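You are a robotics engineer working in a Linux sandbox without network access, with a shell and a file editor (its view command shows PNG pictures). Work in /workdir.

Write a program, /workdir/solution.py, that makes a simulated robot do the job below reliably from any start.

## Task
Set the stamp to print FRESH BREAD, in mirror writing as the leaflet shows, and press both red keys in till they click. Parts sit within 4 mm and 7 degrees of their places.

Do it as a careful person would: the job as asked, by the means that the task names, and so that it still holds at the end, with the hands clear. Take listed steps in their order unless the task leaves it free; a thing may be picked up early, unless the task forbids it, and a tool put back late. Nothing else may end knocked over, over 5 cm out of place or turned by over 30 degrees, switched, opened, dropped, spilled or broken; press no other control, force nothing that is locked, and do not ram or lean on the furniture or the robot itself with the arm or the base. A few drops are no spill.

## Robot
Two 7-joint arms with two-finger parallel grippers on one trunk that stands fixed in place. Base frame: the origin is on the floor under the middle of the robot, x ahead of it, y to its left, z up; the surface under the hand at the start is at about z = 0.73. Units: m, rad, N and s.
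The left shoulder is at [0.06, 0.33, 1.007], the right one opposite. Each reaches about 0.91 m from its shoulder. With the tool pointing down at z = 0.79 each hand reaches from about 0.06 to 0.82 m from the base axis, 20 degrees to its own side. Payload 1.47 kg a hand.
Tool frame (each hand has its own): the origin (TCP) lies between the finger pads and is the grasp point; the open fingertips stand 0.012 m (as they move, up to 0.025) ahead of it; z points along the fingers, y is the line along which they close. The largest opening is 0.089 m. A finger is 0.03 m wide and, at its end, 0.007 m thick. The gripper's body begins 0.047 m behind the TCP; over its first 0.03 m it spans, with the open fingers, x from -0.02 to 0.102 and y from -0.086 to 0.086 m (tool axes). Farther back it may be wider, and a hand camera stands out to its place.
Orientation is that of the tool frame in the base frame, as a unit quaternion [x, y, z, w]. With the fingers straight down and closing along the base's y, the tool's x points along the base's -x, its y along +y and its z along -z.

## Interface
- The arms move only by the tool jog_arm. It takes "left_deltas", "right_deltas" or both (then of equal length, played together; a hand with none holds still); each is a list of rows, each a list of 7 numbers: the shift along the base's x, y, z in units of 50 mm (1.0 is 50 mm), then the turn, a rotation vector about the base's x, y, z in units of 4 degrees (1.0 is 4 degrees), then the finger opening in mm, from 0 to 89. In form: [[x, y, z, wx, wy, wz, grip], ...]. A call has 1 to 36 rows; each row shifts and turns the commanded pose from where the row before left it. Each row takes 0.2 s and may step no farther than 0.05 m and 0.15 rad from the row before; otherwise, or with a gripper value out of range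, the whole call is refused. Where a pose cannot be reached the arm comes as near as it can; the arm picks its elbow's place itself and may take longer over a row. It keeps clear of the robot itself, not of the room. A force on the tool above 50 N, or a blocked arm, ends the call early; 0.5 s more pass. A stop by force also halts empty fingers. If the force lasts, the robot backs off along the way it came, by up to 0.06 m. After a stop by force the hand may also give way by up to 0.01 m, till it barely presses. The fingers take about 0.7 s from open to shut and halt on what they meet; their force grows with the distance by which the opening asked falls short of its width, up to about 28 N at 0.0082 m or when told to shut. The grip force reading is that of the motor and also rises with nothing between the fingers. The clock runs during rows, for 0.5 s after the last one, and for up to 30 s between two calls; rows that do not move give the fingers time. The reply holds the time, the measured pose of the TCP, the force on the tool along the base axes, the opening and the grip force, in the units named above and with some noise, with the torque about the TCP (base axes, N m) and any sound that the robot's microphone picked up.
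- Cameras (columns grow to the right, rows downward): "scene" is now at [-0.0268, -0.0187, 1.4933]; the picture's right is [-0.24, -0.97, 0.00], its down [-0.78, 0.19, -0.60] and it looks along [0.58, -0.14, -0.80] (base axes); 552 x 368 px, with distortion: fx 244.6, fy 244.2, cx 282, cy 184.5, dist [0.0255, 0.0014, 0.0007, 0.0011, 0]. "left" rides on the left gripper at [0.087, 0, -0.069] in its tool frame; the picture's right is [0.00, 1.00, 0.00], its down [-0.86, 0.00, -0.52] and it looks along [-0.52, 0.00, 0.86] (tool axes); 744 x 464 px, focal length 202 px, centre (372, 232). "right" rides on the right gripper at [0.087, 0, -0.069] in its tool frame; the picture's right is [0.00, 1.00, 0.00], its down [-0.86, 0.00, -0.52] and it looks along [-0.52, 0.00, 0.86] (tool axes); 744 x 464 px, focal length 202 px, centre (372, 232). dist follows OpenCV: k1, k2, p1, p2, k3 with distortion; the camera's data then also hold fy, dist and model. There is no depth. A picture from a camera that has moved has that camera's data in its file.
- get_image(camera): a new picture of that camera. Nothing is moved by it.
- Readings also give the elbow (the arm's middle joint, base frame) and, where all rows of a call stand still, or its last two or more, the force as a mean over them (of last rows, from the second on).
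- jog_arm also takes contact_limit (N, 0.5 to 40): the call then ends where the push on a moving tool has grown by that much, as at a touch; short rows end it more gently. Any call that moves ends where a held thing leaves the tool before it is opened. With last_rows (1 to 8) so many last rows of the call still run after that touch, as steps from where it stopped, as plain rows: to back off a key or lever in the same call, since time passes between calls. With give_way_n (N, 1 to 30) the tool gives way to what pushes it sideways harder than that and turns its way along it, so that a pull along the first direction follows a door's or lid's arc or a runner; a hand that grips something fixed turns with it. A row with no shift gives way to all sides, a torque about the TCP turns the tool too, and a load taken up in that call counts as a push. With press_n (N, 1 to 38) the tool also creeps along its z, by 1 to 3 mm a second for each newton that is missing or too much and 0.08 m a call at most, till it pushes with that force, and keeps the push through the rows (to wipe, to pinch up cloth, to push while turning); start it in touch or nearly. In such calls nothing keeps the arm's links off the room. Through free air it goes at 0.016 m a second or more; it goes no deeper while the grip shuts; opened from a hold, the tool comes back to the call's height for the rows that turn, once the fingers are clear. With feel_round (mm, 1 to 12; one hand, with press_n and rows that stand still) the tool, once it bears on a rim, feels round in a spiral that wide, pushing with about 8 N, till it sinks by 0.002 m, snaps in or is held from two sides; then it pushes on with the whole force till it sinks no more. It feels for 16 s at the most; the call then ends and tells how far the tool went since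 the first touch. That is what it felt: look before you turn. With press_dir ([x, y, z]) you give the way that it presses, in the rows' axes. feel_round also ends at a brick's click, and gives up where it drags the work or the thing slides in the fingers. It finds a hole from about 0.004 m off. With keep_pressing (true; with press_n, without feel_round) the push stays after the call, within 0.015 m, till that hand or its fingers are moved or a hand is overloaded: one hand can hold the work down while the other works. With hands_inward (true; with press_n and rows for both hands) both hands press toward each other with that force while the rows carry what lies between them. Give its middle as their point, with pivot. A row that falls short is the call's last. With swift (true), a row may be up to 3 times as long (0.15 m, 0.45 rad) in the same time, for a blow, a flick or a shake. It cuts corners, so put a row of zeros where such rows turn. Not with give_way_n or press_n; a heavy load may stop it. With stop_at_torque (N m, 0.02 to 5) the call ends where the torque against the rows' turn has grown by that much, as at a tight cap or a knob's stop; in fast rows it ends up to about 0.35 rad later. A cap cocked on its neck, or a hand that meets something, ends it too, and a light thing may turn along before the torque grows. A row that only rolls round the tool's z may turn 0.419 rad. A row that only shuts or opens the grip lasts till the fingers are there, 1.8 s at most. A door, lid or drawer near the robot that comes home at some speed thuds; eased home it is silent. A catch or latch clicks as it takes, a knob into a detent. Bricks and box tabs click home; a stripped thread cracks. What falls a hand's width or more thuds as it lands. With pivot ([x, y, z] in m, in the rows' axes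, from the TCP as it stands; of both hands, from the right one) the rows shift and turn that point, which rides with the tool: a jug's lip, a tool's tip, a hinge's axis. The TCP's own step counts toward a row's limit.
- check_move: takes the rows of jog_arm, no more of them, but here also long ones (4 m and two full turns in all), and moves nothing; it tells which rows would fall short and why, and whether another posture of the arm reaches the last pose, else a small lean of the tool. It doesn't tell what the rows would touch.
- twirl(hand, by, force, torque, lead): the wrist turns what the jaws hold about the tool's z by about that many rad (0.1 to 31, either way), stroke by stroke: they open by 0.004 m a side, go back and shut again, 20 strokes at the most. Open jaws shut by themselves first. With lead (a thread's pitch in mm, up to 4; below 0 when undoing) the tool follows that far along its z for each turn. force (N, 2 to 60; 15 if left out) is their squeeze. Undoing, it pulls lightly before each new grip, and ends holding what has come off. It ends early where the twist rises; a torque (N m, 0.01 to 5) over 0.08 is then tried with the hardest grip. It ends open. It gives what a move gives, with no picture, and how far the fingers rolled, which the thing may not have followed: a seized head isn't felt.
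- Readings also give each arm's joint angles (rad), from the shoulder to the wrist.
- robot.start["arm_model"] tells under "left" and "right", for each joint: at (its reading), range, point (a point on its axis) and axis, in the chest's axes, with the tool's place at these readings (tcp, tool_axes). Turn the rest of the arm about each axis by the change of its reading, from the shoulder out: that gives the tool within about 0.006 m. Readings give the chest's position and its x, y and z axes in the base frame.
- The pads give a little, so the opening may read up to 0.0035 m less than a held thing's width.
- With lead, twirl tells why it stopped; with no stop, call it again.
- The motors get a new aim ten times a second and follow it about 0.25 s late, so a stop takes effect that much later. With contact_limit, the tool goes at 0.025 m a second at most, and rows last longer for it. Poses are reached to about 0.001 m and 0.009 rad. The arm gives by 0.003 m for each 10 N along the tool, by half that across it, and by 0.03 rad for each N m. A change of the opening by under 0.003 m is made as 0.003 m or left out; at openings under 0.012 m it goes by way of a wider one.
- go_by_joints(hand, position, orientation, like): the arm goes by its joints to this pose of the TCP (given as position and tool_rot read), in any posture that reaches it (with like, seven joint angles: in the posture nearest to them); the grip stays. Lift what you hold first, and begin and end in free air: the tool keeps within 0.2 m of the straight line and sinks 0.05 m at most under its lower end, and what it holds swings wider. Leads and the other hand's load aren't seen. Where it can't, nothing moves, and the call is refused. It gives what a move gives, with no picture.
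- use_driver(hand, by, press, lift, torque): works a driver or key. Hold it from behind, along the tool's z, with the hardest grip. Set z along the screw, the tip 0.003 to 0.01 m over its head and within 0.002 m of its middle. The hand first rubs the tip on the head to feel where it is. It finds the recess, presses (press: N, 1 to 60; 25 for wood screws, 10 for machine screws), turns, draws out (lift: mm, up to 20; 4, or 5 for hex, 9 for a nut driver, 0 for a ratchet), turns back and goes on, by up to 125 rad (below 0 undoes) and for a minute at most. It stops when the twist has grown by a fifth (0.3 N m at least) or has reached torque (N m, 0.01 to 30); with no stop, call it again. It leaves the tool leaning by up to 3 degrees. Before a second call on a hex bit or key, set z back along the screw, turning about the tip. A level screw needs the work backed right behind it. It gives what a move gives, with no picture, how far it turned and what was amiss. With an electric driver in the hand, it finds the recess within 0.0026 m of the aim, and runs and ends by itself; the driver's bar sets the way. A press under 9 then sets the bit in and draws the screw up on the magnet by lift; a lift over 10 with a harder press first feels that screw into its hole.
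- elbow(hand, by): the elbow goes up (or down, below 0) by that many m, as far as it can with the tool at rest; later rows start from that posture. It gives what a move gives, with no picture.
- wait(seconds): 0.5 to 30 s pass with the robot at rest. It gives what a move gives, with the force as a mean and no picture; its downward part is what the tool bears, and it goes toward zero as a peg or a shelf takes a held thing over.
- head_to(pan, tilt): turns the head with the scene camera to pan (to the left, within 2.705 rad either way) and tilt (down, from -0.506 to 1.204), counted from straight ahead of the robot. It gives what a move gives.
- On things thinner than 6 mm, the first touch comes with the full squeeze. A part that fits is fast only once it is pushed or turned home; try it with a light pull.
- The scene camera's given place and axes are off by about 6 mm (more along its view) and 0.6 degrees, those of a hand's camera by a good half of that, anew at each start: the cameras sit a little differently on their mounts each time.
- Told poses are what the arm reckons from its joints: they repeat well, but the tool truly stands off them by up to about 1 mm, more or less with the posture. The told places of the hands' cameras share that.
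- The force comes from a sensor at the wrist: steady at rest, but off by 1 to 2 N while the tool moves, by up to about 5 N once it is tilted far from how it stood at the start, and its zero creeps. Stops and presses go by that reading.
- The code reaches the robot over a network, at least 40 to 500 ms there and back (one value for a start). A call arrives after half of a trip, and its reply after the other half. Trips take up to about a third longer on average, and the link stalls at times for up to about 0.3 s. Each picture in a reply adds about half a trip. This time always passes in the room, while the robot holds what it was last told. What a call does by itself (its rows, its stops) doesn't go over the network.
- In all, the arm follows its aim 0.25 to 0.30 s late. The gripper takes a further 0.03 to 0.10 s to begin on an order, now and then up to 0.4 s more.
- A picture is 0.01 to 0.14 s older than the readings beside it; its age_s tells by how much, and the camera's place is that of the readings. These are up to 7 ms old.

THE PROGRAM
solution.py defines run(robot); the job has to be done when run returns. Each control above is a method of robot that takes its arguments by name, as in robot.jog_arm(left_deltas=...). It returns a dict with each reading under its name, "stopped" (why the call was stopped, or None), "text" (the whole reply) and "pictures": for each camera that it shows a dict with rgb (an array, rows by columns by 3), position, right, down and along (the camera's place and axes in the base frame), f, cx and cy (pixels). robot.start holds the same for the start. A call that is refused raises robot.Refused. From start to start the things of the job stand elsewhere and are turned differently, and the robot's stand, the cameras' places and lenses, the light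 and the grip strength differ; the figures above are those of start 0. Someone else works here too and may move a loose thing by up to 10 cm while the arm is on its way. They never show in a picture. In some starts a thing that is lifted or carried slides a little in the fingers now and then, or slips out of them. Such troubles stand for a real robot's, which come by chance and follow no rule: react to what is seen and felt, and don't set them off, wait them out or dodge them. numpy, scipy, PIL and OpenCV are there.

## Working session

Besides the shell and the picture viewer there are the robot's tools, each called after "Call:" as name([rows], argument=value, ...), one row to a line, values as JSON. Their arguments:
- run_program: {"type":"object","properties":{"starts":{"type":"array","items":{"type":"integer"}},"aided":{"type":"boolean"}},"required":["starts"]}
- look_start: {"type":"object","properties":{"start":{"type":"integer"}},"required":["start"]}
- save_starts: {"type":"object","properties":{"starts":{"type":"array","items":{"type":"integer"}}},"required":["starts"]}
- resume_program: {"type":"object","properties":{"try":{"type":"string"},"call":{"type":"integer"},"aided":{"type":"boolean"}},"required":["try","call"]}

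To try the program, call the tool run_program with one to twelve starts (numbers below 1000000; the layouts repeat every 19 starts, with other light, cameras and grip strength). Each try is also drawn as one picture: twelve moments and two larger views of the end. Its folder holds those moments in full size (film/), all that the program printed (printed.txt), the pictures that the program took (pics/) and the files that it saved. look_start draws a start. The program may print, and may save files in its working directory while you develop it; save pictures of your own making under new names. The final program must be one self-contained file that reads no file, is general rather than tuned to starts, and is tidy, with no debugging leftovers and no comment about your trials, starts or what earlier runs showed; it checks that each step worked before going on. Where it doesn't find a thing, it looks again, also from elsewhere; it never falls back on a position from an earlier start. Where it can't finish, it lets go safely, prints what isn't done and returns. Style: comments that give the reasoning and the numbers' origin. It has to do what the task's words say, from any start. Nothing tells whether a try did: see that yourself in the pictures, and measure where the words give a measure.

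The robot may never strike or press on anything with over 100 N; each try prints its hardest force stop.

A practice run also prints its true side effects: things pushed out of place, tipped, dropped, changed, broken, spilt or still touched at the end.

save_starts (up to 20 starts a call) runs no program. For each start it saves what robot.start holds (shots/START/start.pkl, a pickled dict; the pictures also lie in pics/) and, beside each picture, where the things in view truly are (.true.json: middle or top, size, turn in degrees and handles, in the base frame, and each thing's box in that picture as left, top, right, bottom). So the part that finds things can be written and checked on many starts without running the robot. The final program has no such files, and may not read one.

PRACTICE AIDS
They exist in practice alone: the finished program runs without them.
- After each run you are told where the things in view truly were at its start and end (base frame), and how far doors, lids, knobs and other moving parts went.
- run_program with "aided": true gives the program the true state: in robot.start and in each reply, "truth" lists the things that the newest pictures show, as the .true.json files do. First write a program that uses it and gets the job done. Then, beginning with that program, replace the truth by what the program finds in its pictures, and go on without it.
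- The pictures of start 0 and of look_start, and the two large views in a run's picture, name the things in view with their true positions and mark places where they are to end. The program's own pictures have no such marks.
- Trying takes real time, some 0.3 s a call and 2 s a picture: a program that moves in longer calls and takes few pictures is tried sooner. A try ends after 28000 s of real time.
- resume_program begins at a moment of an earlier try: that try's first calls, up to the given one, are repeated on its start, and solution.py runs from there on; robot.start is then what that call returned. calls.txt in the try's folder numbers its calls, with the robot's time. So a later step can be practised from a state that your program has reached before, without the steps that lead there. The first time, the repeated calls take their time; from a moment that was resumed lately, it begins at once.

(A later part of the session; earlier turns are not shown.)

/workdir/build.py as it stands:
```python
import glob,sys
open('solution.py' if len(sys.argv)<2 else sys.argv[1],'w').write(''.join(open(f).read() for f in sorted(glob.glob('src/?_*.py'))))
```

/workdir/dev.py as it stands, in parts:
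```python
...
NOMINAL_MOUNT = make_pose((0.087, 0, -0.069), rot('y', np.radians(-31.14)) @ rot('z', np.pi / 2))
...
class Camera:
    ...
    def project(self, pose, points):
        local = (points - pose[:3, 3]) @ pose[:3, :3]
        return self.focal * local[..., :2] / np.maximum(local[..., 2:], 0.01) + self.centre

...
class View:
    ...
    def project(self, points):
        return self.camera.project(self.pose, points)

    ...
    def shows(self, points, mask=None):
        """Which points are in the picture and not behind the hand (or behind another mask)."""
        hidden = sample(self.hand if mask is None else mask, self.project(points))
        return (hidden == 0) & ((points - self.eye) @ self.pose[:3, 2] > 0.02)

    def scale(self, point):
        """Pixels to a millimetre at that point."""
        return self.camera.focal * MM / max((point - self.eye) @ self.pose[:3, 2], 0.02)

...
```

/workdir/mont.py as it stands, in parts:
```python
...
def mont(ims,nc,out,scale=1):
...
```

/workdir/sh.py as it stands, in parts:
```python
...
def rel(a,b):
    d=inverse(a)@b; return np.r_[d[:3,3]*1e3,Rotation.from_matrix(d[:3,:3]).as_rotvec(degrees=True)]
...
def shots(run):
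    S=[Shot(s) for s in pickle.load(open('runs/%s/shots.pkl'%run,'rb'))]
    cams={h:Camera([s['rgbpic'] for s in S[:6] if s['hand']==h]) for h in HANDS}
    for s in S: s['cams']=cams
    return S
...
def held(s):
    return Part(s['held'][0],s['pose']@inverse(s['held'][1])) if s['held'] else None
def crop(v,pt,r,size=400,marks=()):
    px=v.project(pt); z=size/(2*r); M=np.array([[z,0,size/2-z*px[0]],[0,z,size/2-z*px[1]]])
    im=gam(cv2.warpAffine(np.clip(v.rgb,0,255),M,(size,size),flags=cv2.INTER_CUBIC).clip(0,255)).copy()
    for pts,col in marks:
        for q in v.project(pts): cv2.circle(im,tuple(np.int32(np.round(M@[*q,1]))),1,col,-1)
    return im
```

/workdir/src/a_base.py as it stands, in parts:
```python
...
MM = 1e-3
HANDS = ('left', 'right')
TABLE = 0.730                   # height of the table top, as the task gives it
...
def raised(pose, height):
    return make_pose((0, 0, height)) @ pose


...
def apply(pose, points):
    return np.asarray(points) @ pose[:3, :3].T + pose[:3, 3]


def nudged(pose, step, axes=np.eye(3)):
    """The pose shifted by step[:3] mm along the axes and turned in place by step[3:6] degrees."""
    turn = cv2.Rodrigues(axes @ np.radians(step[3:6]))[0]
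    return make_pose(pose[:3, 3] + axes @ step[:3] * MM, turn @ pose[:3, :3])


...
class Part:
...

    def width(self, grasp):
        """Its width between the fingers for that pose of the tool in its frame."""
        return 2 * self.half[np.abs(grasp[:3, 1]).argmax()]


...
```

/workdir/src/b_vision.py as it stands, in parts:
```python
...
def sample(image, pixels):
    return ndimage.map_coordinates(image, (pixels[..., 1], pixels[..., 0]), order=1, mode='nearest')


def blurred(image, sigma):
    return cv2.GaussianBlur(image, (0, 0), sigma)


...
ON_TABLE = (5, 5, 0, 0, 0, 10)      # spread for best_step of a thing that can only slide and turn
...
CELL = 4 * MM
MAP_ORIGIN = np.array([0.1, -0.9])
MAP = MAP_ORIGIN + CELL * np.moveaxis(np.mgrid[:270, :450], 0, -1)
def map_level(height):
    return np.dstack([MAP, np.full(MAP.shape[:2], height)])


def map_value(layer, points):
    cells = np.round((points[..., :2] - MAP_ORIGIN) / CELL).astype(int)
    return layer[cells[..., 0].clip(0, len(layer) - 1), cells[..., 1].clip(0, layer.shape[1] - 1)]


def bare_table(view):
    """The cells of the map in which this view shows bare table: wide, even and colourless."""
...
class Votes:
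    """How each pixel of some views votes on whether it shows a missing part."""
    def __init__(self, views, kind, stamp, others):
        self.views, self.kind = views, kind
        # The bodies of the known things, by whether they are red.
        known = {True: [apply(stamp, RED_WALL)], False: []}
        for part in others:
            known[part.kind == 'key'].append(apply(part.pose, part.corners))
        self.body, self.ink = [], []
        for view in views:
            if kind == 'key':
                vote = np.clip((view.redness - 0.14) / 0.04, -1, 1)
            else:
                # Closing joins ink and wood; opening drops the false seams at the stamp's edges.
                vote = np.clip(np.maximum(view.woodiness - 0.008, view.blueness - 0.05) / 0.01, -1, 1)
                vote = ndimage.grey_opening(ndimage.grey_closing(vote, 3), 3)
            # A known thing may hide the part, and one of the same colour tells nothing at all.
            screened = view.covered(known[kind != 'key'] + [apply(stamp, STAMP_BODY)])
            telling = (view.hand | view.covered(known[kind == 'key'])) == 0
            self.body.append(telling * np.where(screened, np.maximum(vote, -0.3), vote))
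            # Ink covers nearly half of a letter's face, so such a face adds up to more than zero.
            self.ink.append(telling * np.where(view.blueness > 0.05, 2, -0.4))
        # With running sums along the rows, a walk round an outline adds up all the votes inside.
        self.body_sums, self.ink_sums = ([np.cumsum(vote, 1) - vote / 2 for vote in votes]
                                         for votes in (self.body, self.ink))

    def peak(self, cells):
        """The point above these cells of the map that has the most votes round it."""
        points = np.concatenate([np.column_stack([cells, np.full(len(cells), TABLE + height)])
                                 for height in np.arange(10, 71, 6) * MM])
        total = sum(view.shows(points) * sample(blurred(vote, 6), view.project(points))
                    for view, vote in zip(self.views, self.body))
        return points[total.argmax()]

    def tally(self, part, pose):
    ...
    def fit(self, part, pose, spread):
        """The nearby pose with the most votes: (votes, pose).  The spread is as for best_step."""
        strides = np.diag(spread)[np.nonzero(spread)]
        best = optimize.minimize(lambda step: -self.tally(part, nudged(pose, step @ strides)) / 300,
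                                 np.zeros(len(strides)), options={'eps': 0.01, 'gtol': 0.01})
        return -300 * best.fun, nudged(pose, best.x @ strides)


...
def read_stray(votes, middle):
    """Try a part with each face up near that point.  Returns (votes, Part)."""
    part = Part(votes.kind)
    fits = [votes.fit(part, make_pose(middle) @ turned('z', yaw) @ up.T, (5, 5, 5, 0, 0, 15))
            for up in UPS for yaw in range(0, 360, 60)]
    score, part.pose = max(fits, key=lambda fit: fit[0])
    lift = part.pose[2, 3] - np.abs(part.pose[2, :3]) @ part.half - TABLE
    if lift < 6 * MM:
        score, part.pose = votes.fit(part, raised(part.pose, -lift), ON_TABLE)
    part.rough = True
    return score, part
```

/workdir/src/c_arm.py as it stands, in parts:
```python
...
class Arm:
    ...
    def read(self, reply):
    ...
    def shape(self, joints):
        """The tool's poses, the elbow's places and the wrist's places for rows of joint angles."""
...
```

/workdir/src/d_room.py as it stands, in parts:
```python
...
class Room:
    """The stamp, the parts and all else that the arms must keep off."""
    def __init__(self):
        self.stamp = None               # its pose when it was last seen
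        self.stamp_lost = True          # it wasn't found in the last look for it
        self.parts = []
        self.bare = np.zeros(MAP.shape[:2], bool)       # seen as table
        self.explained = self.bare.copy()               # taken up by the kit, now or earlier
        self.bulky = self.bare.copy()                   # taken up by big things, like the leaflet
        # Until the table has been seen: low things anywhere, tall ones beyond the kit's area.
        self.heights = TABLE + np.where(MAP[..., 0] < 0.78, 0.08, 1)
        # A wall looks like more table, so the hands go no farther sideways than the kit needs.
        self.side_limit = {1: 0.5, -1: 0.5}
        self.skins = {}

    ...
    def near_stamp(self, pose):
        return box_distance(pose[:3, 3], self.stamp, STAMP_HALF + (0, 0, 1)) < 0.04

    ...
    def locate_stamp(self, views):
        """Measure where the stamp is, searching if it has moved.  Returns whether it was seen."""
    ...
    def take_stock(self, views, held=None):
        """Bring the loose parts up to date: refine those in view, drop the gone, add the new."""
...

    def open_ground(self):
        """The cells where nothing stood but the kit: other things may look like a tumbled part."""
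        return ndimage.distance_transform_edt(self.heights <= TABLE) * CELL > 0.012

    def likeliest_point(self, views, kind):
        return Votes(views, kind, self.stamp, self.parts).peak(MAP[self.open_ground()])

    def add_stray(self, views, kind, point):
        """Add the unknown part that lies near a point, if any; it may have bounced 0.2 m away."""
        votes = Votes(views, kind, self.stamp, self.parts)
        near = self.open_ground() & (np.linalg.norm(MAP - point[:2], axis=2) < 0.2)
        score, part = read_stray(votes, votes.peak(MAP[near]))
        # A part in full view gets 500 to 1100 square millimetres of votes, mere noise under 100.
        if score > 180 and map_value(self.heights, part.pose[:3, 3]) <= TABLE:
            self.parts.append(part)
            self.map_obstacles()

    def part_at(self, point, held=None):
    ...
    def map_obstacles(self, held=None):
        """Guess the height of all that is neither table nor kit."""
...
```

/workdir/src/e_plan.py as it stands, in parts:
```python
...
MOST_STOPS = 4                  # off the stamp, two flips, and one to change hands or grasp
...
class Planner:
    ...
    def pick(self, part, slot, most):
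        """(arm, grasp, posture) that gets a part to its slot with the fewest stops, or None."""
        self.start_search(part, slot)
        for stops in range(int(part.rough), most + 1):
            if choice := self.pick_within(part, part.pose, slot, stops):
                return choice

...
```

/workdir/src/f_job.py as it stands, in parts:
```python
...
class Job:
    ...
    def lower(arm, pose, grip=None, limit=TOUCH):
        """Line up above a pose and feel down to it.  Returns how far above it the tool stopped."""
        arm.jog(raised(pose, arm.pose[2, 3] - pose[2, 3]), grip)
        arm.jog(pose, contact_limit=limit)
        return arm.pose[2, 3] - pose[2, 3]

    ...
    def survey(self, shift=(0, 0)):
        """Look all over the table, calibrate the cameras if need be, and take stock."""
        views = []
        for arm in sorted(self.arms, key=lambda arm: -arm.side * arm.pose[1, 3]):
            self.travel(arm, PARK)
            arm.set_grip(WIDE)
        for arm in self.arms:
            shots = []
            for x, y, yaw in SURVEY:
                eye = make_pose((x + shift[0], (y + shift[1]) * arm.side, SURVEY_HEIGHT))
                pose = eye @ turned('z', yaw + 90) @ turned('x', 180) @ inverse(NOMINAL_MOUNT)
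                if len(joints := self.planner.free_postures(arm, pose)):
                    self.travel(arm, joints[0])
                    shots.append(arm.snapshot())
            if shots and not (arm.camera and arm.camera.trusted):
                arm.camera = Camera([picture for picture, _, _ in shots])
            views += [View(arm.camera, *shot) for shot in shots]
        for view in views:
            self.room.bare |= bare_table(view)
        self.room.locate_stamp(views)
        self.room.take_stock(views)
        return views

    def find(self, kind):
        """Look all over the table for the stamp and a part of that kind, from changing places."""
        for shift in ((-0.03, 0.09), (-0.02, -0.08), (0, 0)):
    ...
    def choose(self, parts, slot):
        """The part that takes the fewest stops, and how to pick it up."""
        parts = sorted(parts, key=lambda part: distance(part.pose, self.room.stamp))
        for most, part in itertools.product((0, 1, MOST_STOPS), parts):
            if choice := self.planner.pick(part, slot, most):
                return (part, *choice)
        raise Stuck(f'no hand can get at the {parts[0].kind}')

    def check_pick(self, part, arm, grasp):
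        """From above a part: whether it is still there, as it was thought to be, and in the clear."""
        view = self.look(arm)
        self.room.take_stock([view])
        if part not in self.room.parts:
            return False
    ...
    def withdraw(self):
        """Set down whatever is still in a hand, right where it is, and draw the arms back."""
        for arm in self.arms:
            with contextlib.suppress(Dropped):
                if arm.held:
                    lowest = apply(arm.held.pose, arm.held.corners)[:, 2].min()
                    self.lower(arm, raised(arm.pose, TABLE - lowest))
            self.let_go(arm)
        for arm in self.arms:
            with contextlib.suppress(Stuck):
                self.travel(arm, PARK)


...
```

```bash
cd /workdir; cut -c1-240 runs/018_start22/log.txt | sed -n 81,175p
```

```text
[208 423]   NOT SITTING R 0.0025 true-est [ 119.4 -144.6  -25.5] yaw -64 tilt 0
[220 448]   stamp True [-0.4  0.2 -0. ]
[220 448]   STRAY 5 1188 [('R', '(673 -150 743|-107 l-0)', 'up', array([ 0.,  0., -1.]), '', array([220.5,  59.6,  13.5]), 'true-est [-2.   1.8 -0.5] yaw 176 tilt 180')]
[225 463] pick R right (673 -150 743|-107 l-0) (667 -170 758|73 l-60)
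[227 470]   lower 0.1 [ 0.3 -0.4] F [ 0.3 -0.5  0.3]
[228 471]   closed 30.0 [-0.5 -0.6  2.6] (668 -170 759|73 l-60)
[229 473]   picked 30.0
[230 476]    go_by_joints stopped (right hand): the held thing left the tool; the commanded pose is now the measured one ['heard: thud']
[230 476]   DROPPED R (639 -118 1013|-137 l-19) in stamp frame [186.   27.7 282.5]
[245 504]   stamp True [-0.8 -0.6  0.1]
[245 504]   STRAY 5 1002 [('R', '(562 -53 742|0 l90)', 'up', array([-1.,  0.,  0.]), '', array([115.5, -43.1,  12. ]), 'true-est [0.  0.4 0.4] yaw -73 tilt 90')]
[247 511] pick R right (562 -53 742|0 l90) (562 -53 758|-99 l0)
[249 518]   lower -0.4 [-0.1  0.6] F [ 0.4 -0.5  0.1]
[250 520]   closed 27.6 [ 0.2 -0.7  0.2] (562 -52 757|-99 l0)
[251 522]   picked 27.6
[253 524]   grasp UNSEEN true-est [-0.6  0.3  0.2] yaw -178 tilt 91 (499 -261 855|-90 l0)
[255 530]   lower 0.1 [0.5 0.2] F [ 0.2 -0.3 -0.3]
[271 562]   stamp True [-1.4  0.2  0.2]
[271 562]   STRAY 5 1013 [('R', '(502 -260 742|0 l90)', 'up', array([-1.,  0.,  0.]), '', array([ 318.6, -120.2,   12. ]), 'true-est [0.  0.3 2.2] yaw 4 tilt 90')]
[276 576] pick R right (502 -260 742|0 l90) (484 -259 758|-3 l-60)
[278 583]   lower -0.3 [-0.3 -0.2] F [ 0.  -0.9 -0.3]
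[279 585]   closed 30.0 [-0.1 -0.7 -0.3] (483 -259 758|-3 l-60)
[280 586]   picked 30.0
[285 593]   grasp UNSEEN true-est [-0.   0.3 -2.5] yaw 180 tilt 1 (500 -276 855|-90 l30)
[287 600]    jog_arm touch []
[287 600]   lower 3.2 [0.5 0.2] F [-0.2 -0.6  0.5]
[291 605]   STOCK gone [] new ['R(501 -259 743|-89 l-0)']
[294 612]   stamp True [ 1.  -0.2 -0. ]
[297 616] pick R right (490 -79 743|-21 l-0) (496 -81 769|159 l0)
[299 623]   lower -0.3 [-0.9 -0.1] F [ 0.1 -0.2  0.1]
[301 626]   picked 30.0
[303 629]   grasp UNSEEN true-est [-0.4 -0.   0.7] yaw -0 tilt 1 (624 47 854|95 l0)
[303 629]   stamp True [ 0.8  0.6 -0.2]
[305 634]   lower 0.6 [ 0.1 -0.3] F [-0.2 -0.5  0.9]
[307 636]   inserted
[311 641]   stamp True [-0.1 -0.1  0.2]
[311 641]   sits R 0.0025 true-est [ 0.9 -0.5  0.5] yaw 1 tilt 0
[315 650] pick F left (495 424 743|-130 l-0) (492 420 769|-130 l0)
[317 657]   lower 0.1 [-0.5 -0. ] F [ 0.1  0.5 -0.1]
[319 660]   picked 30.0
[321 663]   grasp UNSEEN true-est [ 0.3 -0.7  0.4] yaw 0 tilt 0 (627 21 855|-86 l0)
[321 663]   stamp True [ 1.1 -0.3 -0.2]
[322 665] INDUCED mode 1 [-6.5  4.2  0. ] [4.  0.  2.2]
[326 670]   stamp True [-1.   0.3 -0. ]
[326 670]   NOT SITTING F 0.0025 true-est [187.2 148.2 -27.5] yaw 158 tilt 90
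[338 691]   stamp True [0.3 0.1 0. ]
[338 691]   STRAY 5 480 {'centre': [0.788, -0.148, 0.742], 'yaw': 116.0, 'tilt': 90, 'foot_top_z': [0.73, 0.754]}
[359 732]   stamp True [ 0.6 -0.2 -0. ]
[359 732] survey ABDENPRkk? (597 64 730|-86 l-0) [np.True_, np.True_]
[368 751]   stamp False [0. 0. 0.]
[368 751]   STRAY 3 1252 [('F', '(728 -468 782|0 l90)', 'up', array([-1.,  0.,  0.]), '', array([540.4,  90.3,  52.1]), 'true-est [  40.1  218.4 -241. ] yaw -116 tilt 90')]
[389 800]   stamp True [-1.1 -0.2  0. ]
[389 800] survey ABDEFNPRkk? (597 66 730|-86 l-0) [np.True_, np.True_]
[391 804] pick F right (728 -468 782|0 l90) (728 -468 798|32 l0)
[393 809]    jog_arm touch []
[393 809]   lower 11.6 [-0.2 -0.5] F [-0.3 -0.5  0.5]
[393 809]   NOT PICKED 47.1
[405 833]   stamp False [0. 0. 0.]
[405 833]   STRAY 3 1140 [('F', '(728 -463 782|0 l90)', 'up', array([-1.,  0.,  0.]), '', array([537.4,  90.6,  51.5]), 'true-est [  39.5  214.2 -239.1] yaw -116 tilt 90')]
[426 875]   stamp True [ 0.3 -0.   0.1]
[426 875] survey ABDEFNPRkk? (597 65 730|-86 l-0) [np.True_, np.True_]
[429 882] pick F right (728 -463 782|0 l90) (728 -463 798|31 l0)
[431 888]    jog_arm touch []
[431 888]   lower 12.5 [ 0.6 -0.5] F [ 0.1 -0.7  0.4]
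[431 888]   NOT PICKED 47.7
[443 912]   stamp False [0. 0. 0.]
[443 912]   STRAY 3 1139 [('F', '(727 -469 780|0 l90)', 'up', array([-1.,  0.,  0.]), '', array([543.2,  88.6,  49.8]), 'true-est [  37.8  241.1 -221.2] yaw -116 tilt 90')]
[464 954]   stamp True [ 0.4 -0.1  0. ]
[464 954] survey ABDEFNPRkk? (597 65 730|-86 l-0) [np.True_, np.True_]
[467 961] pick F right (727 -469 780|0 l90) (727 -469 796|37 l0)
[469 966]    jog_arm touch []
[469 966]   lower 14.0 [0.9 0.2] F [-0.4 -1.   0.7]
[469 966]   NOT PICKED 46.8
[481 989]   stamp False [0. 0. 0.]
[481 989]   STRAY 3 1144 [('F', '(727 -475 786|0 l90)', 'up', array([-1.,  0.,  0.]), '', array([547.9,  87.3,  56.1]), 'true-est [  44.1  212.6 -255.4] yaw -116 tilt 90')]
[502 1030]   stamp True [-0.   0.3 -0.4]
[502 1030] survey ABDEFNPRkk? (597 65 730|-86 l-0) [np.True_, np.True_]
[505 1038] pick F right (727 -475 786|0 l90) (727 -475 802|29 l0)
[507 1043]    jog_arm touch []
[507 1043]   lower 7.7 [-0.4  1.1] F [ 0.2 -0.7  0.6]
[507 1043]   NOT PICKED 47.1
[519 1067]   stamp False [0. 0. 0.]
[519 1067]   STRAY 3 1134 [('F', '(732 -464 782|0 l90)', 'up', array([-1.,  0.,  0.]), '', array([536.9,  97.2,  52.1]), 'true-est [  40.1  206.4 -245.3] yaw -116 tilt 90')]
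[540 1109]   stamp True [ 0.2 -0.2 -0. ]
[540 1109] survey ABDEFNPRkk? (597 65 730|-86 l-0) [np.True_, np.True_]
[543 1117] pick F right (732 -464 782|0 l90) (732 -464 798|30 l0)
[545 1122]    jog_arm touch []
[545 1122]   lower 11.7 [-0.5 -0.5] F [ 0.2 -1.1  1.1]
[545 1122]   NOT PICKED 47.1
[556 1145]   stamp False [0. 0. 0.]
[556 1145]   STRAY 3 1152 [('F', '(732 -463 779|0 l90)', 'up', array([-1.,  0.,  0.]), '', array([535.6,  96.9,  49.4]), 'true-est [  37.4  235.6 -216.1] yaw -116 tilt 90')]
[577 1186]   stamp True [-0.3  0.   0.1]
[577 1186] survey ABDEFNPRkk? (597 65 730|-86 l-0) [np.True_, np.True_]
[580 1194] pick F right (732 -463 779|0 l90) (732 -463 795|37 l0)
[582 1200]    jog_arm touch []
```

View /workdir/runs/018_start22/film.png

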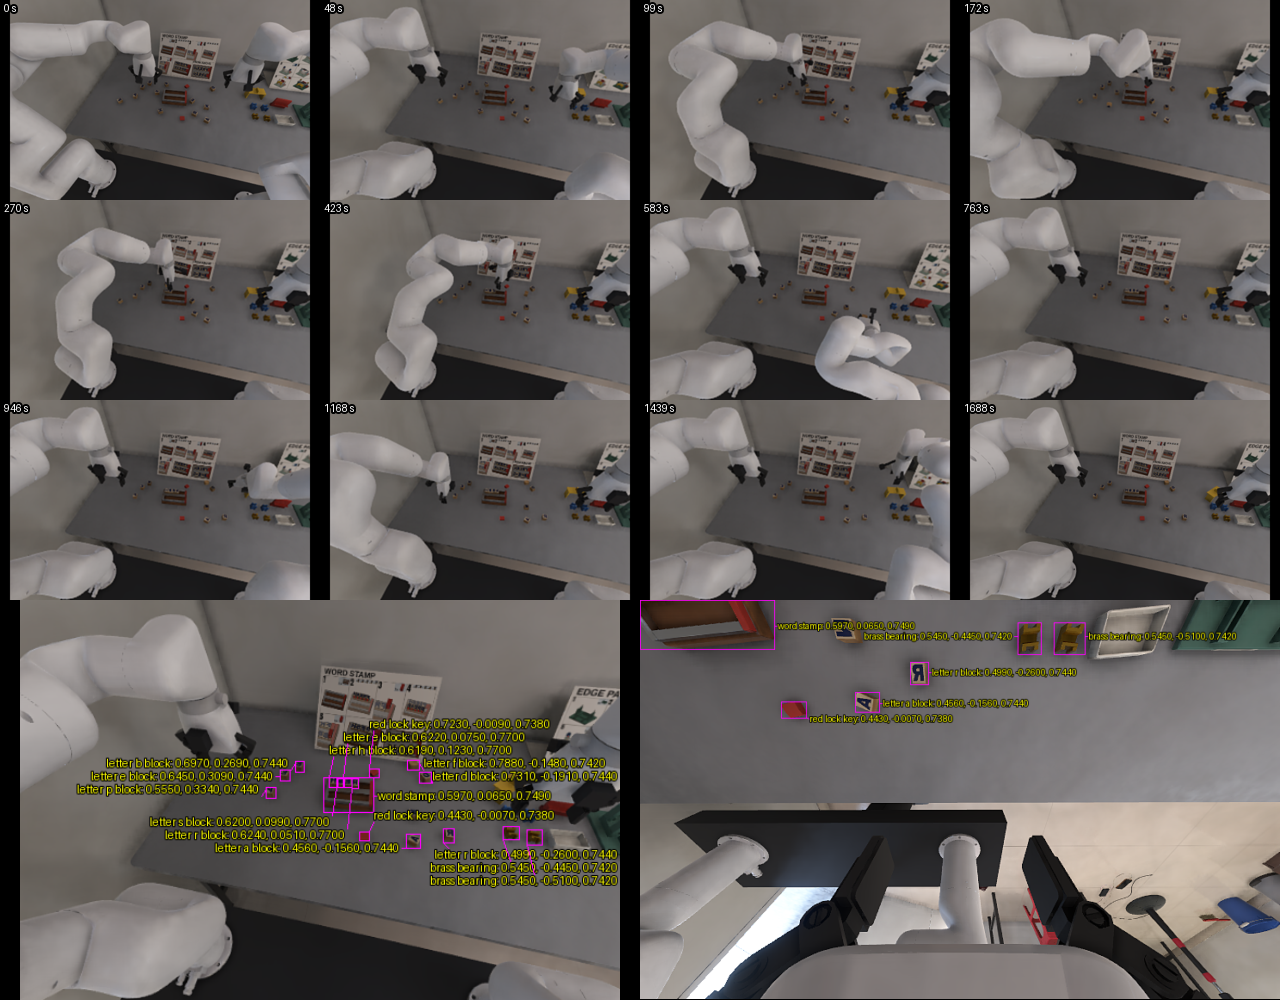

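```bash
cd /workdir; grep -n "INDUCED\|STRAY\|NOT\|DROP" runs/018_start37/log.txt | cut -c1-230 | sed -n 1,22p; echo; cut -c1-230 runs/018_start24/log.txt | tail -22; cat sh.py; cat t15.py; cat t17.py
```

```text
10:[58 97] INDUCED mode 1 [8.1 6.9 0. ] [-5.3  0.3  7.1]
12:[62 101]   NOT SITTING H 0.0025 true-est [25.8 -2.1  3.5] yaw 179 tilt 157
14:[75 126]   STRAY 5 962 [('H', '(526 -0 774|-31 l-0)', 'up', array([ 0.,  0., -1.]), '', array([-31. ,  23.4,  44.4]), 'true-est [-0.3 -1.1  1.4] yaw 156 tilt 157')]
23:[102 185]   STRAY 5 954 [('H', '(499 208 743|-91 l-0)', 'up', array([ 0.,  0., -1.]), '', array([-85.7, 226.6,  13.5]), 'true-est [-0.9 -0.9 -0.5] yaw 179 tilt 180')]
32:[128 240]   STRAY 5 971 [('H', '(501 200 742|0 l90)', 'up', array([-1.,  0.,  0.]), '', array([-83.4, 218.3,  12. ]), 'true-est [ 0.  -0.4  1.8] yaw 0 tilt 90')]
61:[193 355] INDUCED mode 3 [-13.8   0.6   0. ] [ -5.4   9.9 -11.6]
63:[197 359]   NOT SITTING S 0.0025 true-est [-127.5  -21.1  -24.5] yaw 173 tilt 90
65:[208 378]   STRAY 5 1027 [('S', '(395 -3 745|0 l-0)', 'up', array([ 0., -1.,  0.]), '', array([-159.6,    3.4,   15. ]), 'true-est [-0.2  0.   1.5] yaw -179 tilt 90')]
71:[216 401]   DROPPED S (419 31 842|26 l42) in stamp frame [-140.3   39.7  111.8]
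73:[230 424]   STRAY 5 1045 [('S', '(325 -101 742|0 l90)', 'up', array([-1.,  0.,  0.]), '', array([-215.9, -103. ,   12. ]), 'true-est [ 0.  -0.7  1.8] yaw -50 tilt 90')]
79:[240 450]   DROPPED S (394 -140 842|130 l15) in stamp frame [-141.9 -132.3  112.5]
82:[257 481]   STRAY 5 -11 {'centre': [0.105, -0.239, 0.015], 'yaw': 20.0, 'tilt': 90, 'foot_top_z': [0.0, 0.03]}
87:[289 540]   STRAY 4 1291 [('S', '(804 -550 762|-60 l-0)', 'up', array([ 0., -1.,  0.]), '', array([ 319.9, -483.5,   32. ]), 'true-est [-620.1  747.  -447.6] yaw -80 tilt 90')]
93:[314 591]   NOT PICKED 47.2
95:[325 610]   STRAY 3 1165 [('S', '(775 -564 782|0 l90)', 'up', array([-1.,  0.,  0.]), '', array([ 293.6, -500.9,   51.9]), 'true-est [ 766.9 -436.8 -603.7] yaw -20 tilt 90')]
102:[351 658]   NOT PICKED 49.6
104:[362 675]   STRAY 3 1144 [('S', '(778 -566 790|0 l90)', 'up', array([-1.,  0.,  0.]), '', array([ 296.1, -503.5,   60.3]), 'true-est [ 775.3 -258.1 -702.5] yaw -20 tilt 90')]
111:[390 727]   NOT PICKED 50.0
113:[402 746]   STRAY 3 1148 [('S', '(765 -578 780|0 l90)', 'up', array([-1.,  0.,  0.]), '', array([ 285.2, -516. ,   49.5]), 'true-est [ 764.5 -404.1 -622. ] yaw -20 tilt 90')]
119:[428 795]   NOT PICKED 50.0
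121:[440 816]   STRAY 3 1174 [('S', '(787 -554 785|0 l90)', 'up', array([-1.,  0.,  0.]), '', array([ 302.5, -490.6,   54.7]), 'true-est [ 769.7 -152.8 -735.8] yaw -20 tilt 90')]
127:[466 865]   NOT PICKED 50.0

[26 42] survey ABDEEFHNPRRSkkk? (572 -1 730|-38 l-0) [np.True_, np.True_]
[28 48] pick H right (759 6 743|-114 l-0) (753 -6 772|66 l-20)
[30 54]   lower -0.0 [ 0.  -0.1] F [-0.4 -0.2  0.4]
[32 56]   picked 30.0
[34 59]   grasp UNSEEN true-est [-0.9 -0.3  0.5] yaw 0 tilt 0 (554 46 856|142 l-20)
[34 59]   stamp True [1.6 1.2 0. ]
[35 60] INDUCED mode 2 [ 5.5 13.4  0. ] [ 4.9 -1.  14.7]
[39 64]   stamp True [-0.5 -0.1 -0. ]
[39 64]   NOT SITTING H 0.0025 true-est [  4.2  49.  -25.5] yaw -141 tilt 0
[39 64]   STOCK gone ['D(534 140 743|-134 l-0)'] new ['H(579 91 743|-77 l-0)', 'D(531 145 743|-137 l-0)']
[41 66]   stamp True [-1.4  0.6  0.2]
[43 71] end cpu 5 real 27
"""offline helpers: views from shots.pkl"""
import subprocess,sys,pickle,time,glob,re; subprocess.run([sys.executable,'build.py','dev.py'])
from dev import *; from mont import *
import dev
np.set_printoptions(precision=1,suppress=True,linewidth=170)
def yaw(p): return np.degrees(np.arctan2(p[1,0],p[0,0]))
def wrap(a): return (a+180)%360-180
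def rel(a,b):
    d=inverse(a)@b; return np.r_[d[:3,3]*1e3,Rotation.from_matrix(d[:3,:3]).as_rotvec(degrees=True)]
class Shot(dict):
    def __missing__(s,k):
        if k=='rgbpic': return dict(s['pic'],rgb=cv2.imdecode(s['png'],1))
        if k=='view': return View(s['cams'][s['hand']],s['rgbpic'],s['pose'],s['opening'])
        raise KeyError(k)
def shots(run):
    S=[Shot(s) for s in pickle.load(open('runs/%s/shots.pkl'%run,'rb'))]
    cams={h:Camera([s['rgbpic'] for s in S[:6] if s['hand']==h]) for h in HANDS}
    for s in S: s['cams']=cams
    return S
def tpose(t,z=None): return make_pose((*t['centre'][:2],t['centre'][2] if z is None else z))@turned('z',t['yaw'])
def tstamp(s): return next((tpose(t,TABLE) for t in s['truth'] if 'stamp' in t['name']),None)
def seated(s):
    st=tstamp(s); out=[]
    for t in s['truth']:
        if abs(t['centre'][2]-.769)<.003 and 'stamp' not in t['name']:
            p=Part('key' if 'key' in t['name'] else t['name'][7].upper(),tpose(t)); l=apply(inverse(st),t['centre'])
            p.slot=slot_pose(np.sign(l[1])*.026,int(round((l[0]+.0569)/.0242))); p.pose=st@p.slot; out.append(p)
    return out
def held(s):
    return Part(s['held'][0],s['pose']@inverse(s['held'][1])) if s['held'] else None
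def crop(v,pt,r,size=400,marks=()):
    px=v.project(pt); z=size/(2*r); M=np.array([[z,0,size/2-z*px[0]],[0,z,size/2-z*px[1]]])
    im=gam(cv2.warpAffine(np.clip(v.rgb,0,255),M,(size,size),flags=cv2.INTER_CUBIC).clip(0,255)).copy()
    for pts,col in marks:
        for q in v.project(pts): cv2.circle(im,tuple(np.int32(np.round(M@[*q,1]))),1,col,-1)
    return im
from sh import *
import os
ims=[]
for d in sorted(glob.glob('runs/01[46]_*')):
    L=open(d+'/log.txt').read()
    D=re.findall(r'\[(\d+) \d+\]   DROPPED (\S+) \((\S+) (\S+) ',L); E=re.findall(r'\[(\d+) \d+\]   LANDED (.*)',L)
    if not D: continue
    SS=shots(os.path.basename(d))
    for (n0,kind,x,y),(n1,t) in zip(D,E):
        t=eval(t); S=[s for s in SS if int(n0)<=s['n']<=int(n1)]; V=[s['view'] for s in S]
        st=[tstamp(s) for s in SS if s['n']<=int(n1) and tstamp(s) is not None][-1]
        oth={}
        for s in S:
            for u in s['truth']:
                if ('letter' in u['name'] or 'key' in u['name']) and np.linalg.norm(np.array(u['centre'])-t['centre'])>.005:
                    p=Part('key' if 'key' in u['name'] else u['name'][7].upper(),tpose(u)@turned('y',u.get('tilt',0))); oth[tuple(np.round(u['centre'],3))]=p
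        t0=time.time(); vo=Votes(V,kind,st,list(oth.values()))
        cells=MAP[(np.linalg.norm(MAP-(int(x)/1e3,int(y)/1e3),axis=2)<.2)&(MAP[...,0]<.8)]
        m=vo.peak(cells); sc,p=read_stray(vo,m)
        print(d[5:],kind,len(V),'peak',(m-t['centre'])*1e3,'%.0f'%sc,(p.pose[:3,3]-t['centre'])*1e3,'up',p.pose[2,:3],'yaw %.0f'%wrap(np.degrees(np.arctan2(p.pose[1,1],p.pose[0,1]))-90-t['yaw']),'%.0f'%wrap(yaw(p.pose)-t['yaw']),t['tilt'],'%.1fs'%(time.time()-t0),end=' ')
        # with the true part masked: what does a phantom score?
        vo=Votes(V,kind,st,list(oth.values())+[p]); m=vo.peak(cells); print('phantom %.0f'%read_stray(vo,m)[0])
from sh import *
run=sys.argv[1]; SS=shots(run); ims=[]
for n in map(int,sys.argv[2:]):
    S=[s for s in SS if s['n']<=n][-5:]; st=tstamp(S[-1]); pt=apply(st,(0,0,.04))
    for s in S[:1]+S[2:]:
        v=s['view']; ims.append(crop(v,pt,95*v.scale(pt),250))
mont(ims,4,'v/a.png')
```

```bash
cd /workdir; sed -n 61,84p runs/018_start37/log.txt | cut -c1-230; grep -h -B6 "  DROPPED" runs/01[46]_*/log.txt | grep "pick \|DROPPED\|picked" | cut -c1-150
```

```text
[193 355] INDUCED mode 3 [-13.8   0.6   0. ] [ -5.4   9.9 -11.6]
[197 359]   stamp True [ 0.4  0.2 -0.1]
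[197 359]   NOT SITTING S 0.0025 true-est [-127.5  -21.1  -24.5] yaw 173 tilt 90
[208 378]   stamp True [-0.2  0.   0. ]
[208 378]   STRAY 5 1027 [('S', '(395 -3 745|0 l-0)', 'up', array([ 0., -1.,  0.]), '', array([-159.6,    3.4,   15. ]), 'true-est [-0.2  0.   1.5] yaw -179 tilt 90')]
[211 388] pick S left (395 -3 745|0 l-0) (395 16 758|-90 l-60)
[213 395]   lower 0.7 [-0.7 -0.4] F [-1.9  1.3 -0.1]
[214 396]   closed 24.0 [-2.1  1.5 -0.2] (395 16 758|-89 l-60)
[215 398]   picked 24.0
[216 401]    go_by_joints stopped (left hand): the held thing left the tool; the commanded pose is now the measured one ['heard: thud']
[216 401]   DROPPED S (419 31 842|26 l42) in stamp frame [-140.3   39.7  111.8]
[230 424]   stamp True [ 0.3 -0.1  0.1]
[230 424]   STRAY 5 1045 [('S', '(325 -101 742|0 l90)', 'up', array([-1.,  0.,  0.]), '', array([-215.9, -103. ,   12. ]), 'true-est [ 0.  -0.7  1.8] yaw -50 tilt 90')]
[234 436] pick S right (325 -101 742|0 l90) (309 -91 758|-31 l-60)
[236 442]   lower -0.3 [-0.2 -0.6] F [-0.3  0.   0.4]
[237 444]   closed 30.0 [-0.3 -0.1  0.6] (309 -91 758|-31 l-60)
[238 446]   picked 30.0
[240 450]    go_by_joints stopped (right hand): the held thing left the tool; the commanded pose is now the measured one ['heard: thud']
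[240 450]   DROPPED S (394 -140 842|130 l15) in stamp frame [-141.9 -132.3  112.5]
[241 452]    jog_arm None ['heard: thud']
[257 481]   stamp True [0.2 1.1 0. ]
[257 481]   STRAY 5 -11 {'centre': [0.105, -0.239, 0.015], 'yaw': 20.0, 'tilt': 90, 'foot_top_z': [0.0, 0.03]}
[277 516]   stamp True [-1.  -0.5  0. ]
[277 516]   STOCK gone [] new ['B(705 -271 743|-163 l-0)']
[114 200] pick key left (677 214 738|-141 l-90) (677 214 758|129 l0)
[124 219]   picked 23.9
[125 221]   DROPPED key (529 143 838|-166 l-90) in stamp frame [-132.9   71.9  108. ]
[163 261] pick D right (696 -304 743|-142 l-0) (691 -308 769|38 l0)
[172 276]   picked 30.0
[173 278]   DROPPED D (657 -137 828|176 l-0) in stamp frame [-260.5  -18.7   98.5]
[251 400] pick B right (754 -87 743|142 l-0) (746 -81 771|-38 l-10)
[260 418]   DROPPED B (752 -83 813|142 l-0) in stamp frame [-269.1 -125.9   83. ]
[110 184] pick key right (421 40 738|93 l-90) (422 20 758|93 l-60)
[117 200]   DROPPED key (423 39 834|112 l-90) in stamp frame [-111.1 -148.3  104.2]
[153 262] pick key left (440 20 742|91 l-0) (440 29 769|-89 l0)
[159 274]   picked 29.3
[160 276]   DROPPED key (484 -3 836|116 l-0) in stamp frame [ -50.8 -104.4  106.5]
[189 320] pick key left (422 46 742|111 l-0) (419 54 769|-69 l0)
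[195 331]   picked 29.3
[196 333]   DROPPED key (504 -1 846|154 l-0) in stamp frame [-46.6 -84.7 116. ]
[363 605] pick key right (501 -180 742|121 l-0) (496 -173 769|-59 l0)
[369 618]   DROPPED key (499 -178 829|119 l0) in stamp frame [ 119.6 -148.3   98.7]
[174 279] pick D right (439 -158 743|13 l-0) (449 -156 769|13 l0)
[181 291]   DROPPED D (439 -158 825|14 l-0) in stamp frame [211.3 134.4  94.9]
[178 283] pick A left (764 234 743|-103 l-0) (764 234 758|167 l0)
[185 295]   picked 23.9
[186 298]   DROPPED A (696 309 852|-180 l-0) in stamp frame [-189.1  114.9  122.3]
[213 337] pick E right (538 -200 743|-109 l-0) (536 -206 769|71 l0)
[220 350]   DROPPED E (539 -199 825|-109 l-0) in stamp frame [322.5 -32.   94.9]
[229 367]   DROPPED E (542 -78 831|-55 l-0) in stamp frame [ -2.3 -50.6 100.9]
```

```bash
cd /workdir; cat > t18.py <<'E'
from sh import *
SS=shots('018_start22'); S=[s for s in SS if 326<s['n']<=338]; ims=[]
pt=np.array([.788,-.148,.742])
for s in S[:3]:
    v=s['view']; ims.append(crop(v,pt,90*v.scale(pt),300))
pt=np.array([.728,-.468,.78])
for s in [s for s in SS if 359<s['n']<=368][:3]:
    v=s['view']; ims.append(crop(v,pt,90*v.scale(pt),300))
mont(ims,3,'v/a.png')
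def sat(v,pt,r):
    px=v.project(pt).astype(int); r=int(r*v.scale(pt)); sl=np.s_[max(px[1]-r,0):px[1]+r,max(px[0]-r,0):px[0]+r]
    c=v.rgb[sl][v.woodiness[sl]>0.01]
    return np.percentile((c[:,0]-c[:,2])/(c.sum(1)+15),[5,50,95,99])*100 if len(c)>5 else None
for run in ('018_start22','018_start37','016_start12','016_start15'):
  SS=shots(run); acc={}
  for s in SS[:40]:
    v=s['view']
    for t in s['truth']:
        c=np.array(t['centre'])
        if v.shows(c[None])[0] and 'key' not in t['name']:
            r=sat(v,c,14)
            if r is not None: acc.setdefault('letter' if 'letter' in t['name'] else t['name'],[]).append(r)
  print(run,{k:np.median(a,0) for k,a in acc.items()}, np.max(acc['letter'],0))
E
python3 t18.py
```

```text
018_start22 {'letter': array([ 7.2, 18.7, 21.5, 22.3]), 'word stamp': array([ 6.7,  8.9, 13.4, 13.8]), 'yellow feed table': array([32.8, 34. , 35. , 35.4]), 'brass bearing': array([17.8, 32.3, 36.8, 39.3]), 'leaflet': array([ 6.4,  9.1, 10.4, 10.6])} [22.6 23.9 27.1 28.6]
018_start37 {'letter': array([ 7.8, 18.5, 21.4, 21.9]), 'word stamp': array([ 9.6, 17.7, 20.8, 21.3]), 'brass bearing': array([22.9, 31.3, 36.5, 37.2])} [18.1 22.2 25.9 27.5]
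016_start12 {'letter': array([ 7.2, 16.5, 20.8, 21.7]), 'yellow feed table': array([32.2, 33.8, 35.1, 35.5]), 'brass bearing': array([26.5, 37. , 48. , 50.6]), 'word stamp': array([ 6.7,  9. , 11.6, 15. ])} [17.6 22.9 24.8 27.1]
016_start15 {'letter': array([ 7.3, 17.3, 21.6, 22.3]), 'word stamp': array([ 6.7,  8.9, 12.1, 13.8]), 'brass bearing': array([22.1, 36.1, 45.2, 50.4]), 'leaflet': array([ 8. , 12.6, 13.7, 13.9])} [17.  24.1 26.5 27.6]
```

View /workdir/v/a.png

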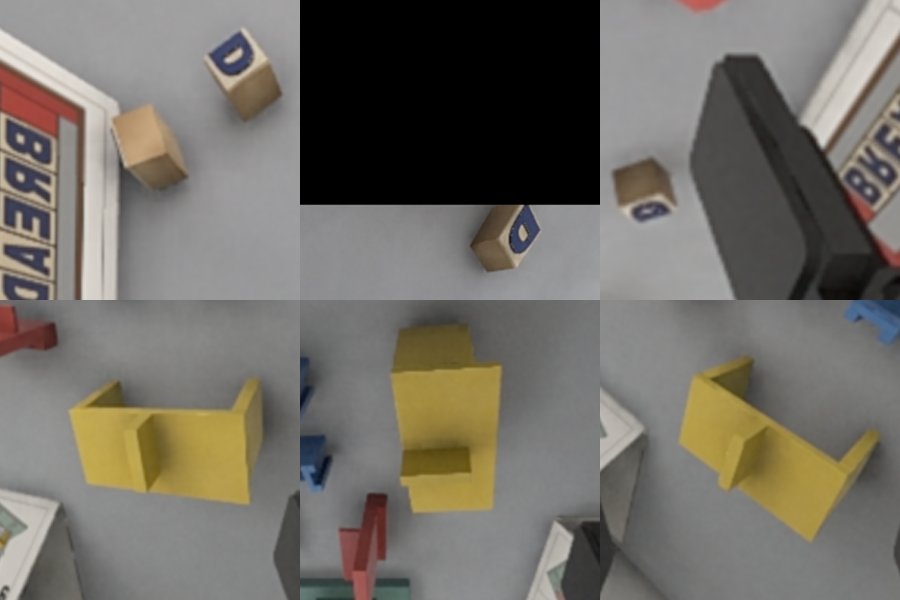

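```bash
cd /workdir; rm -rf src_018; cp -r src src_018; python3 - <<'E'
import re
def sub(f,a,b):
    s=open(f).read(); assert s.count(a)==1,(f,a,s.count(a)); open(f,'w').write(s.replace(a,b))
sub('src/b_vision.py','''    def peak(self, cells):
        """The point above these cells of the map that has the most votes round it."""
        points = np.concatenate([np.column_stack([cells, np.full(len(cells), TABLE + height)])
                                 for height in np.arange(10, 71, 6) * MM])
        total = sum(view.shows(points) * sample(blurred(vote, 6), view.project(points))
                    for view, vote in zip(self.views, self.body))
        return points[total.argmax()]
''','''    def around(self, points):
        """The mean vote round each point, summed over the views."""
        return sum(view.shows(points) * sample(blurred(vote, 6), view.project(points))
                   for view, vote in zip(self.views, self.body))

    def peak(self, cells):
        """The point above these cells of the map that has the most votes round it."""
        points = np.concatenate([map_level(TABLE + height)[cells] for height in np.arange(10, 71, 6) * MM])
        return points[self.around(points).argmax()]
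''')
sub('src/b_vision.py','''        self.body, self.ink = [], []
''','''        self.body, ink = [], []
''')
sub('src/b_vision.py','self.ink.append(','ink.append(')
sub('src/b_vision.py','for votes in (self.body, self.ink))','for votes in (self.body, ink))')
sub('src/d_room.py','''    def open_ground(self):
        """The cells where nothing stood but the kit: other things may look like a tumbled part."""
        return ndimage.distance_transform_edt(self.heights <= TABLE) * CELL > 0.012

    def likeliest_point(self, views, kind):
        return Votes(views, kind, self.stamp, self.parts).peak(MAP[self.open_ground()])

    def add_stray(self, views, kind, point):
        """Add the unknown part that lies near a point, if any; it may have bounced 0.2 m away."""
        votes = Votes(views, kind, self.stamp, self.parts)
        near = self.open_ground() & (np.linalg.norm(MAP - point[:2], axis=2) < 0.2)
        score, part = read_stray(votes, votes.peak(MAP[near]))
        # A part in full view gets 500 to 1100 square millimetres of votes, mere noise under 100.
        if score > 180 and map_value(self.heights, part.pose[:3, 3]) <= TABLE:
            self.parts.append(part)
            self.map_obstacles()
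''','''    def map_open_ground(self, views):
        """Before anything has tumbled, rule out the places of other things in the parts' colours."""
        table = ndimage.distance_transform_edt(self.heights > TABLE) * CELL < 0.015
        for kind in ('block', 'key'):
            votes = Votes(views, kind, self.stamp, self.parts)
            alike = np.max([votes.around(map_level(TABLE + height)) for height in (0.01, 0.03, 0.05)], 0) > 0
            self.open_ground[kind == 'key'] = self.explained | table & (
                ndimage.distance_transform_edt(~alike) * CELL > 0.02)

    def likeliest_point(self, views, kind):
        return Votes(views, kind, self.stamp, self.parts).peak(self.open_ground[kind == 'key'])

    def add_stray(self, views, kind, point):
        """Add the unknown part that lies near a point, if any; it may have bounced 0.25 m away."""
        votes, ground = Votes(views, kind, self.stamp, self.parts), self.open_ground[kind == 'key']
        score, part = read_stray(votes, votes.peak(ground & (np.linalg.norm(MAP - point[:2], axis=2) < 0.25)))
        # A part in full view gets 500 to 1100 square millimetres of votes, mere noise under 100.
        if (score > 180 and map_value(ground, part.pose[:3, 3])
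                and (part.lift() < 1 * MM or self.near_stamp(part.pose))):
            self.parts.append(part)
            self.map_obstacles()
''')
sub('src/d_room.py','''        # Until the table has been seen''','''        self.open_ground = {}           # for keys and for blocks: where one may be if it tumbles
        # Until the table has been seen''')
sub('src/b_vision.py','''    lift = part.pose[2, 3] - np.abs(part.pose[2, :3]) @ part.half - TABLE
    if lift < 6 * MM:
        score, part.pose = votes.fit(part, raised(part.pose, -lift), ON_TABLE)
''','''    if part.lift() < 6 * MM:
        score, part.pose = votes.fit(part, raised(part.pose, -part.lift()), ON_TABLE)
''')
sub('src/a_base.py','''    def width(self, grasp):''','''    def lift(self):
        """How far it is above the table."""
        return self.pose[2, 3] - np.abs(self.pose[2, :3]) @ self.half - TABLE

    def width(self, grasp):''')
sub('src/f_job.py','''                    lowest = apply(arm.held.pose, arm.held.corners)[:, 2].min()
                    self.lower(arm, raised(arm.pose, TABLE - lowest))
''','''                    self.lower(arm, raised(arm.pose, -arm.held.lift()))
''')
sub('src/f_job.py','''        self.room.take_stock(views)
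        return views
''','''        self.room.take_stock(views)
        if not self.room.open_ground and not self.room.stamp_lost:
            self.room.map_open_ground(views)
        return views
''')
sub('src/f_job.py','''                return (part, *choice)
        raise''','''                return (part, *choice)
        # It is boxed in: fingers that come down askew may fit, and will turn it as they shut.
        part, pose = parts[0], parts[0].pose
        for yaw in (15, -15, 30, -30, 45):
            part.pose, part.rough = nudged(pose, np.array([0, 0, 0, 0, 0, yaw])), True
            if choice := self.planner.pick(part, slot, MOST_STOPS):
                return (part, *choice)
        raise''')
E
cat > t19.py <<'E'
from sh import *
ims=[]
for run in sys.argv[1:]:
    SS=shots(run); V=[s['view'] for s in SS[:6]]; r=Room()
    for v in V: r.bare|=bare_table(v)
    r.locate_stamp(V); r.take_stock(V); t0=time.time(); r.map_open_ground(V); print(run,'%.1f'%(time.time()-t0))
    im=np.zeros(MAP.shape[:2]+(3,),np.uint8); im[...,0]=r.open_ground[True]*150; im[...,2]=r.open_ground[False]*200; im[...,1]=(r.heights<=TABLE)*120
    for s in SS[:6]:
      for t in s['truth']:
        c=np.round((np.array(t['centre'][:2])-MAP_ORIGIN)/CELL).astype(int)
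        cv2.circle(im,(int(c[1]),int(c[0])),2,(255,255,0) if 'letter' in t['name'] or 'key' in t['name'] else (255,255,255),-1)
    ims.append(im[::-1,::-1].copy())
mont(ims,3,'v/a.png')
E
python3 t19.py 018_start22 018_start37 016_start12 016_start15 016_start17 018_start24
```

```text
018_start22 0.6
018_start37 0.6
016_start12 0.6
016_start15 0.6
016_start17 0.6
018_start24 0.6
```

View /workdir/v/a.png

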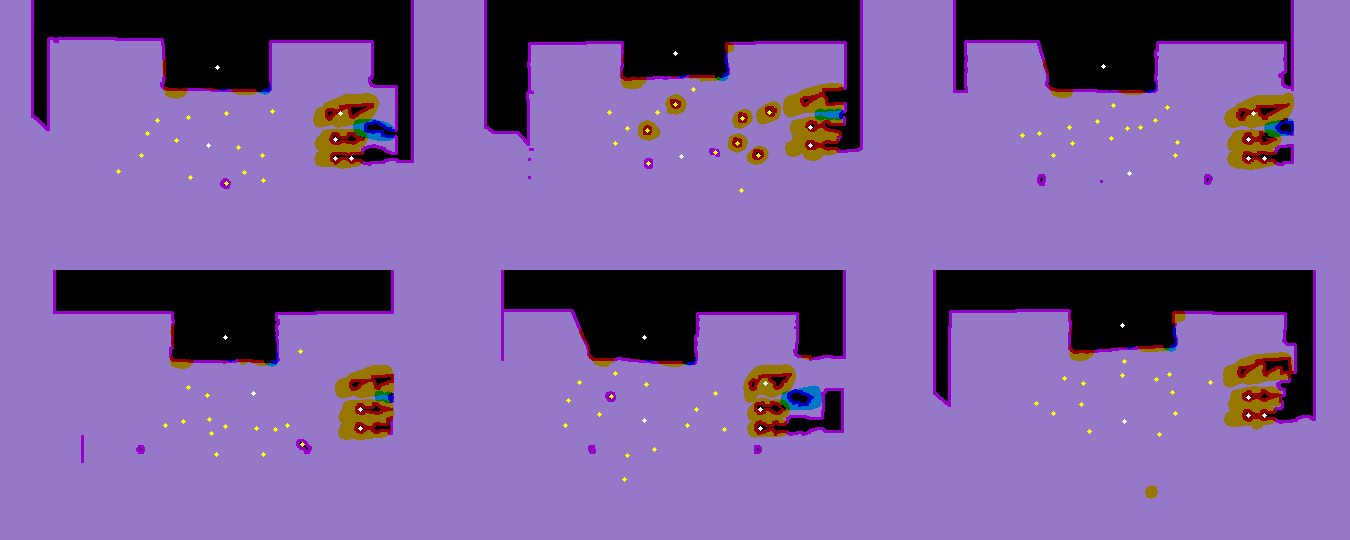

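```bash
cd /workdir; head -8 runs/018_start37/log.txt | cut -c1-250; grep -h "survey" runs/018*/log.txt runs/017*/log.txt | awk '$1 ~ /^\[[23][0-9]$/' | cut -c1-120; cat > t20.py <<'E'
from sh import *
SS=shots('018_start37'); mont([s['rgbpic']['rgb'] for s in SS[:6]],2,'v/a.png')
for h in HANDS: c=SS[0]['cams'][h]; print(c.trusted,rel(NOMINAL_MOUNT,c.mount),c.balance)
E
python3 t20.py
```

```text
[26 43] survey AEFPRSk?k? (553 -28 730|-8 l-0) [np.True_, np.True_]
[47 79]   stamp True [-0.3  0.8  0.7]
[47 79]   STOCK gone [] new ['D(728 -382 743|-108 l-0)', 'N(606 -252 743|-1 l-0)', 'E(556 -335 743|-150 l-0)', 'R(655 106 743|-80 l-0)', 'H(758 -5 743|-13 l-0)']
[47 79] survey ADEEFHNPRRSk?k? (553 -27 730|-7 l-0) [np.True_, np.True_]
[50 84] pick H right (758 -5 743|-13 l-0) (755 -4 772|-13 l-20)
[52 90]   lower 0.3 [ 0.1 -0.6] F [-0.5  0.2  0.2]
[54 92]   picked 30.0
[57 96]   grasp UNSEEN true-est [ 0.3 -0.6  1. ] yaw -179 tilt 1 (496 6 854|-7 l-20)
[25 51] survey ABDEEFHNPRRSkk (572 201 730|-18 l-0) [np.True_, np.True_]
[28 50] survey ABDEEFHNPRRSkk? (597 64 730|-85 l-0) [np.True_, np.True_]
[26 42] survey ABDEEFHNPRRSkkk? (572 -1 730|-38 l-0) [np.True_, np.True_]
[26 43] survey AEFPRSk?k? (553 -28 730|-8 l-0) [np.True_, np.True_]
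[24 39] survey ABDEEFNPRRSkk (591 106 730|-90 l-0) [np.True_, np.True_]
[25 41] survey ABDEFHNPRRSkk? (543 -63 730|90 l-0) [np.True_, np.True_]
[26 41] survey ABEEFHNPRRSkk (578 -47 730|-105 l-0) [np.True_, np.True_]
[25 41] survey ABDEEFHNPRRSkk? (685 -119 730|157 l-0) [np.True_, np.True_]
True [-0.7  1.   0.6  0.1  0.3 -0. ] [1. 1. 1.]
True [-1.6  2.8  1.9 -0.   0.1 -0.3] [1. 1. 1.]
```

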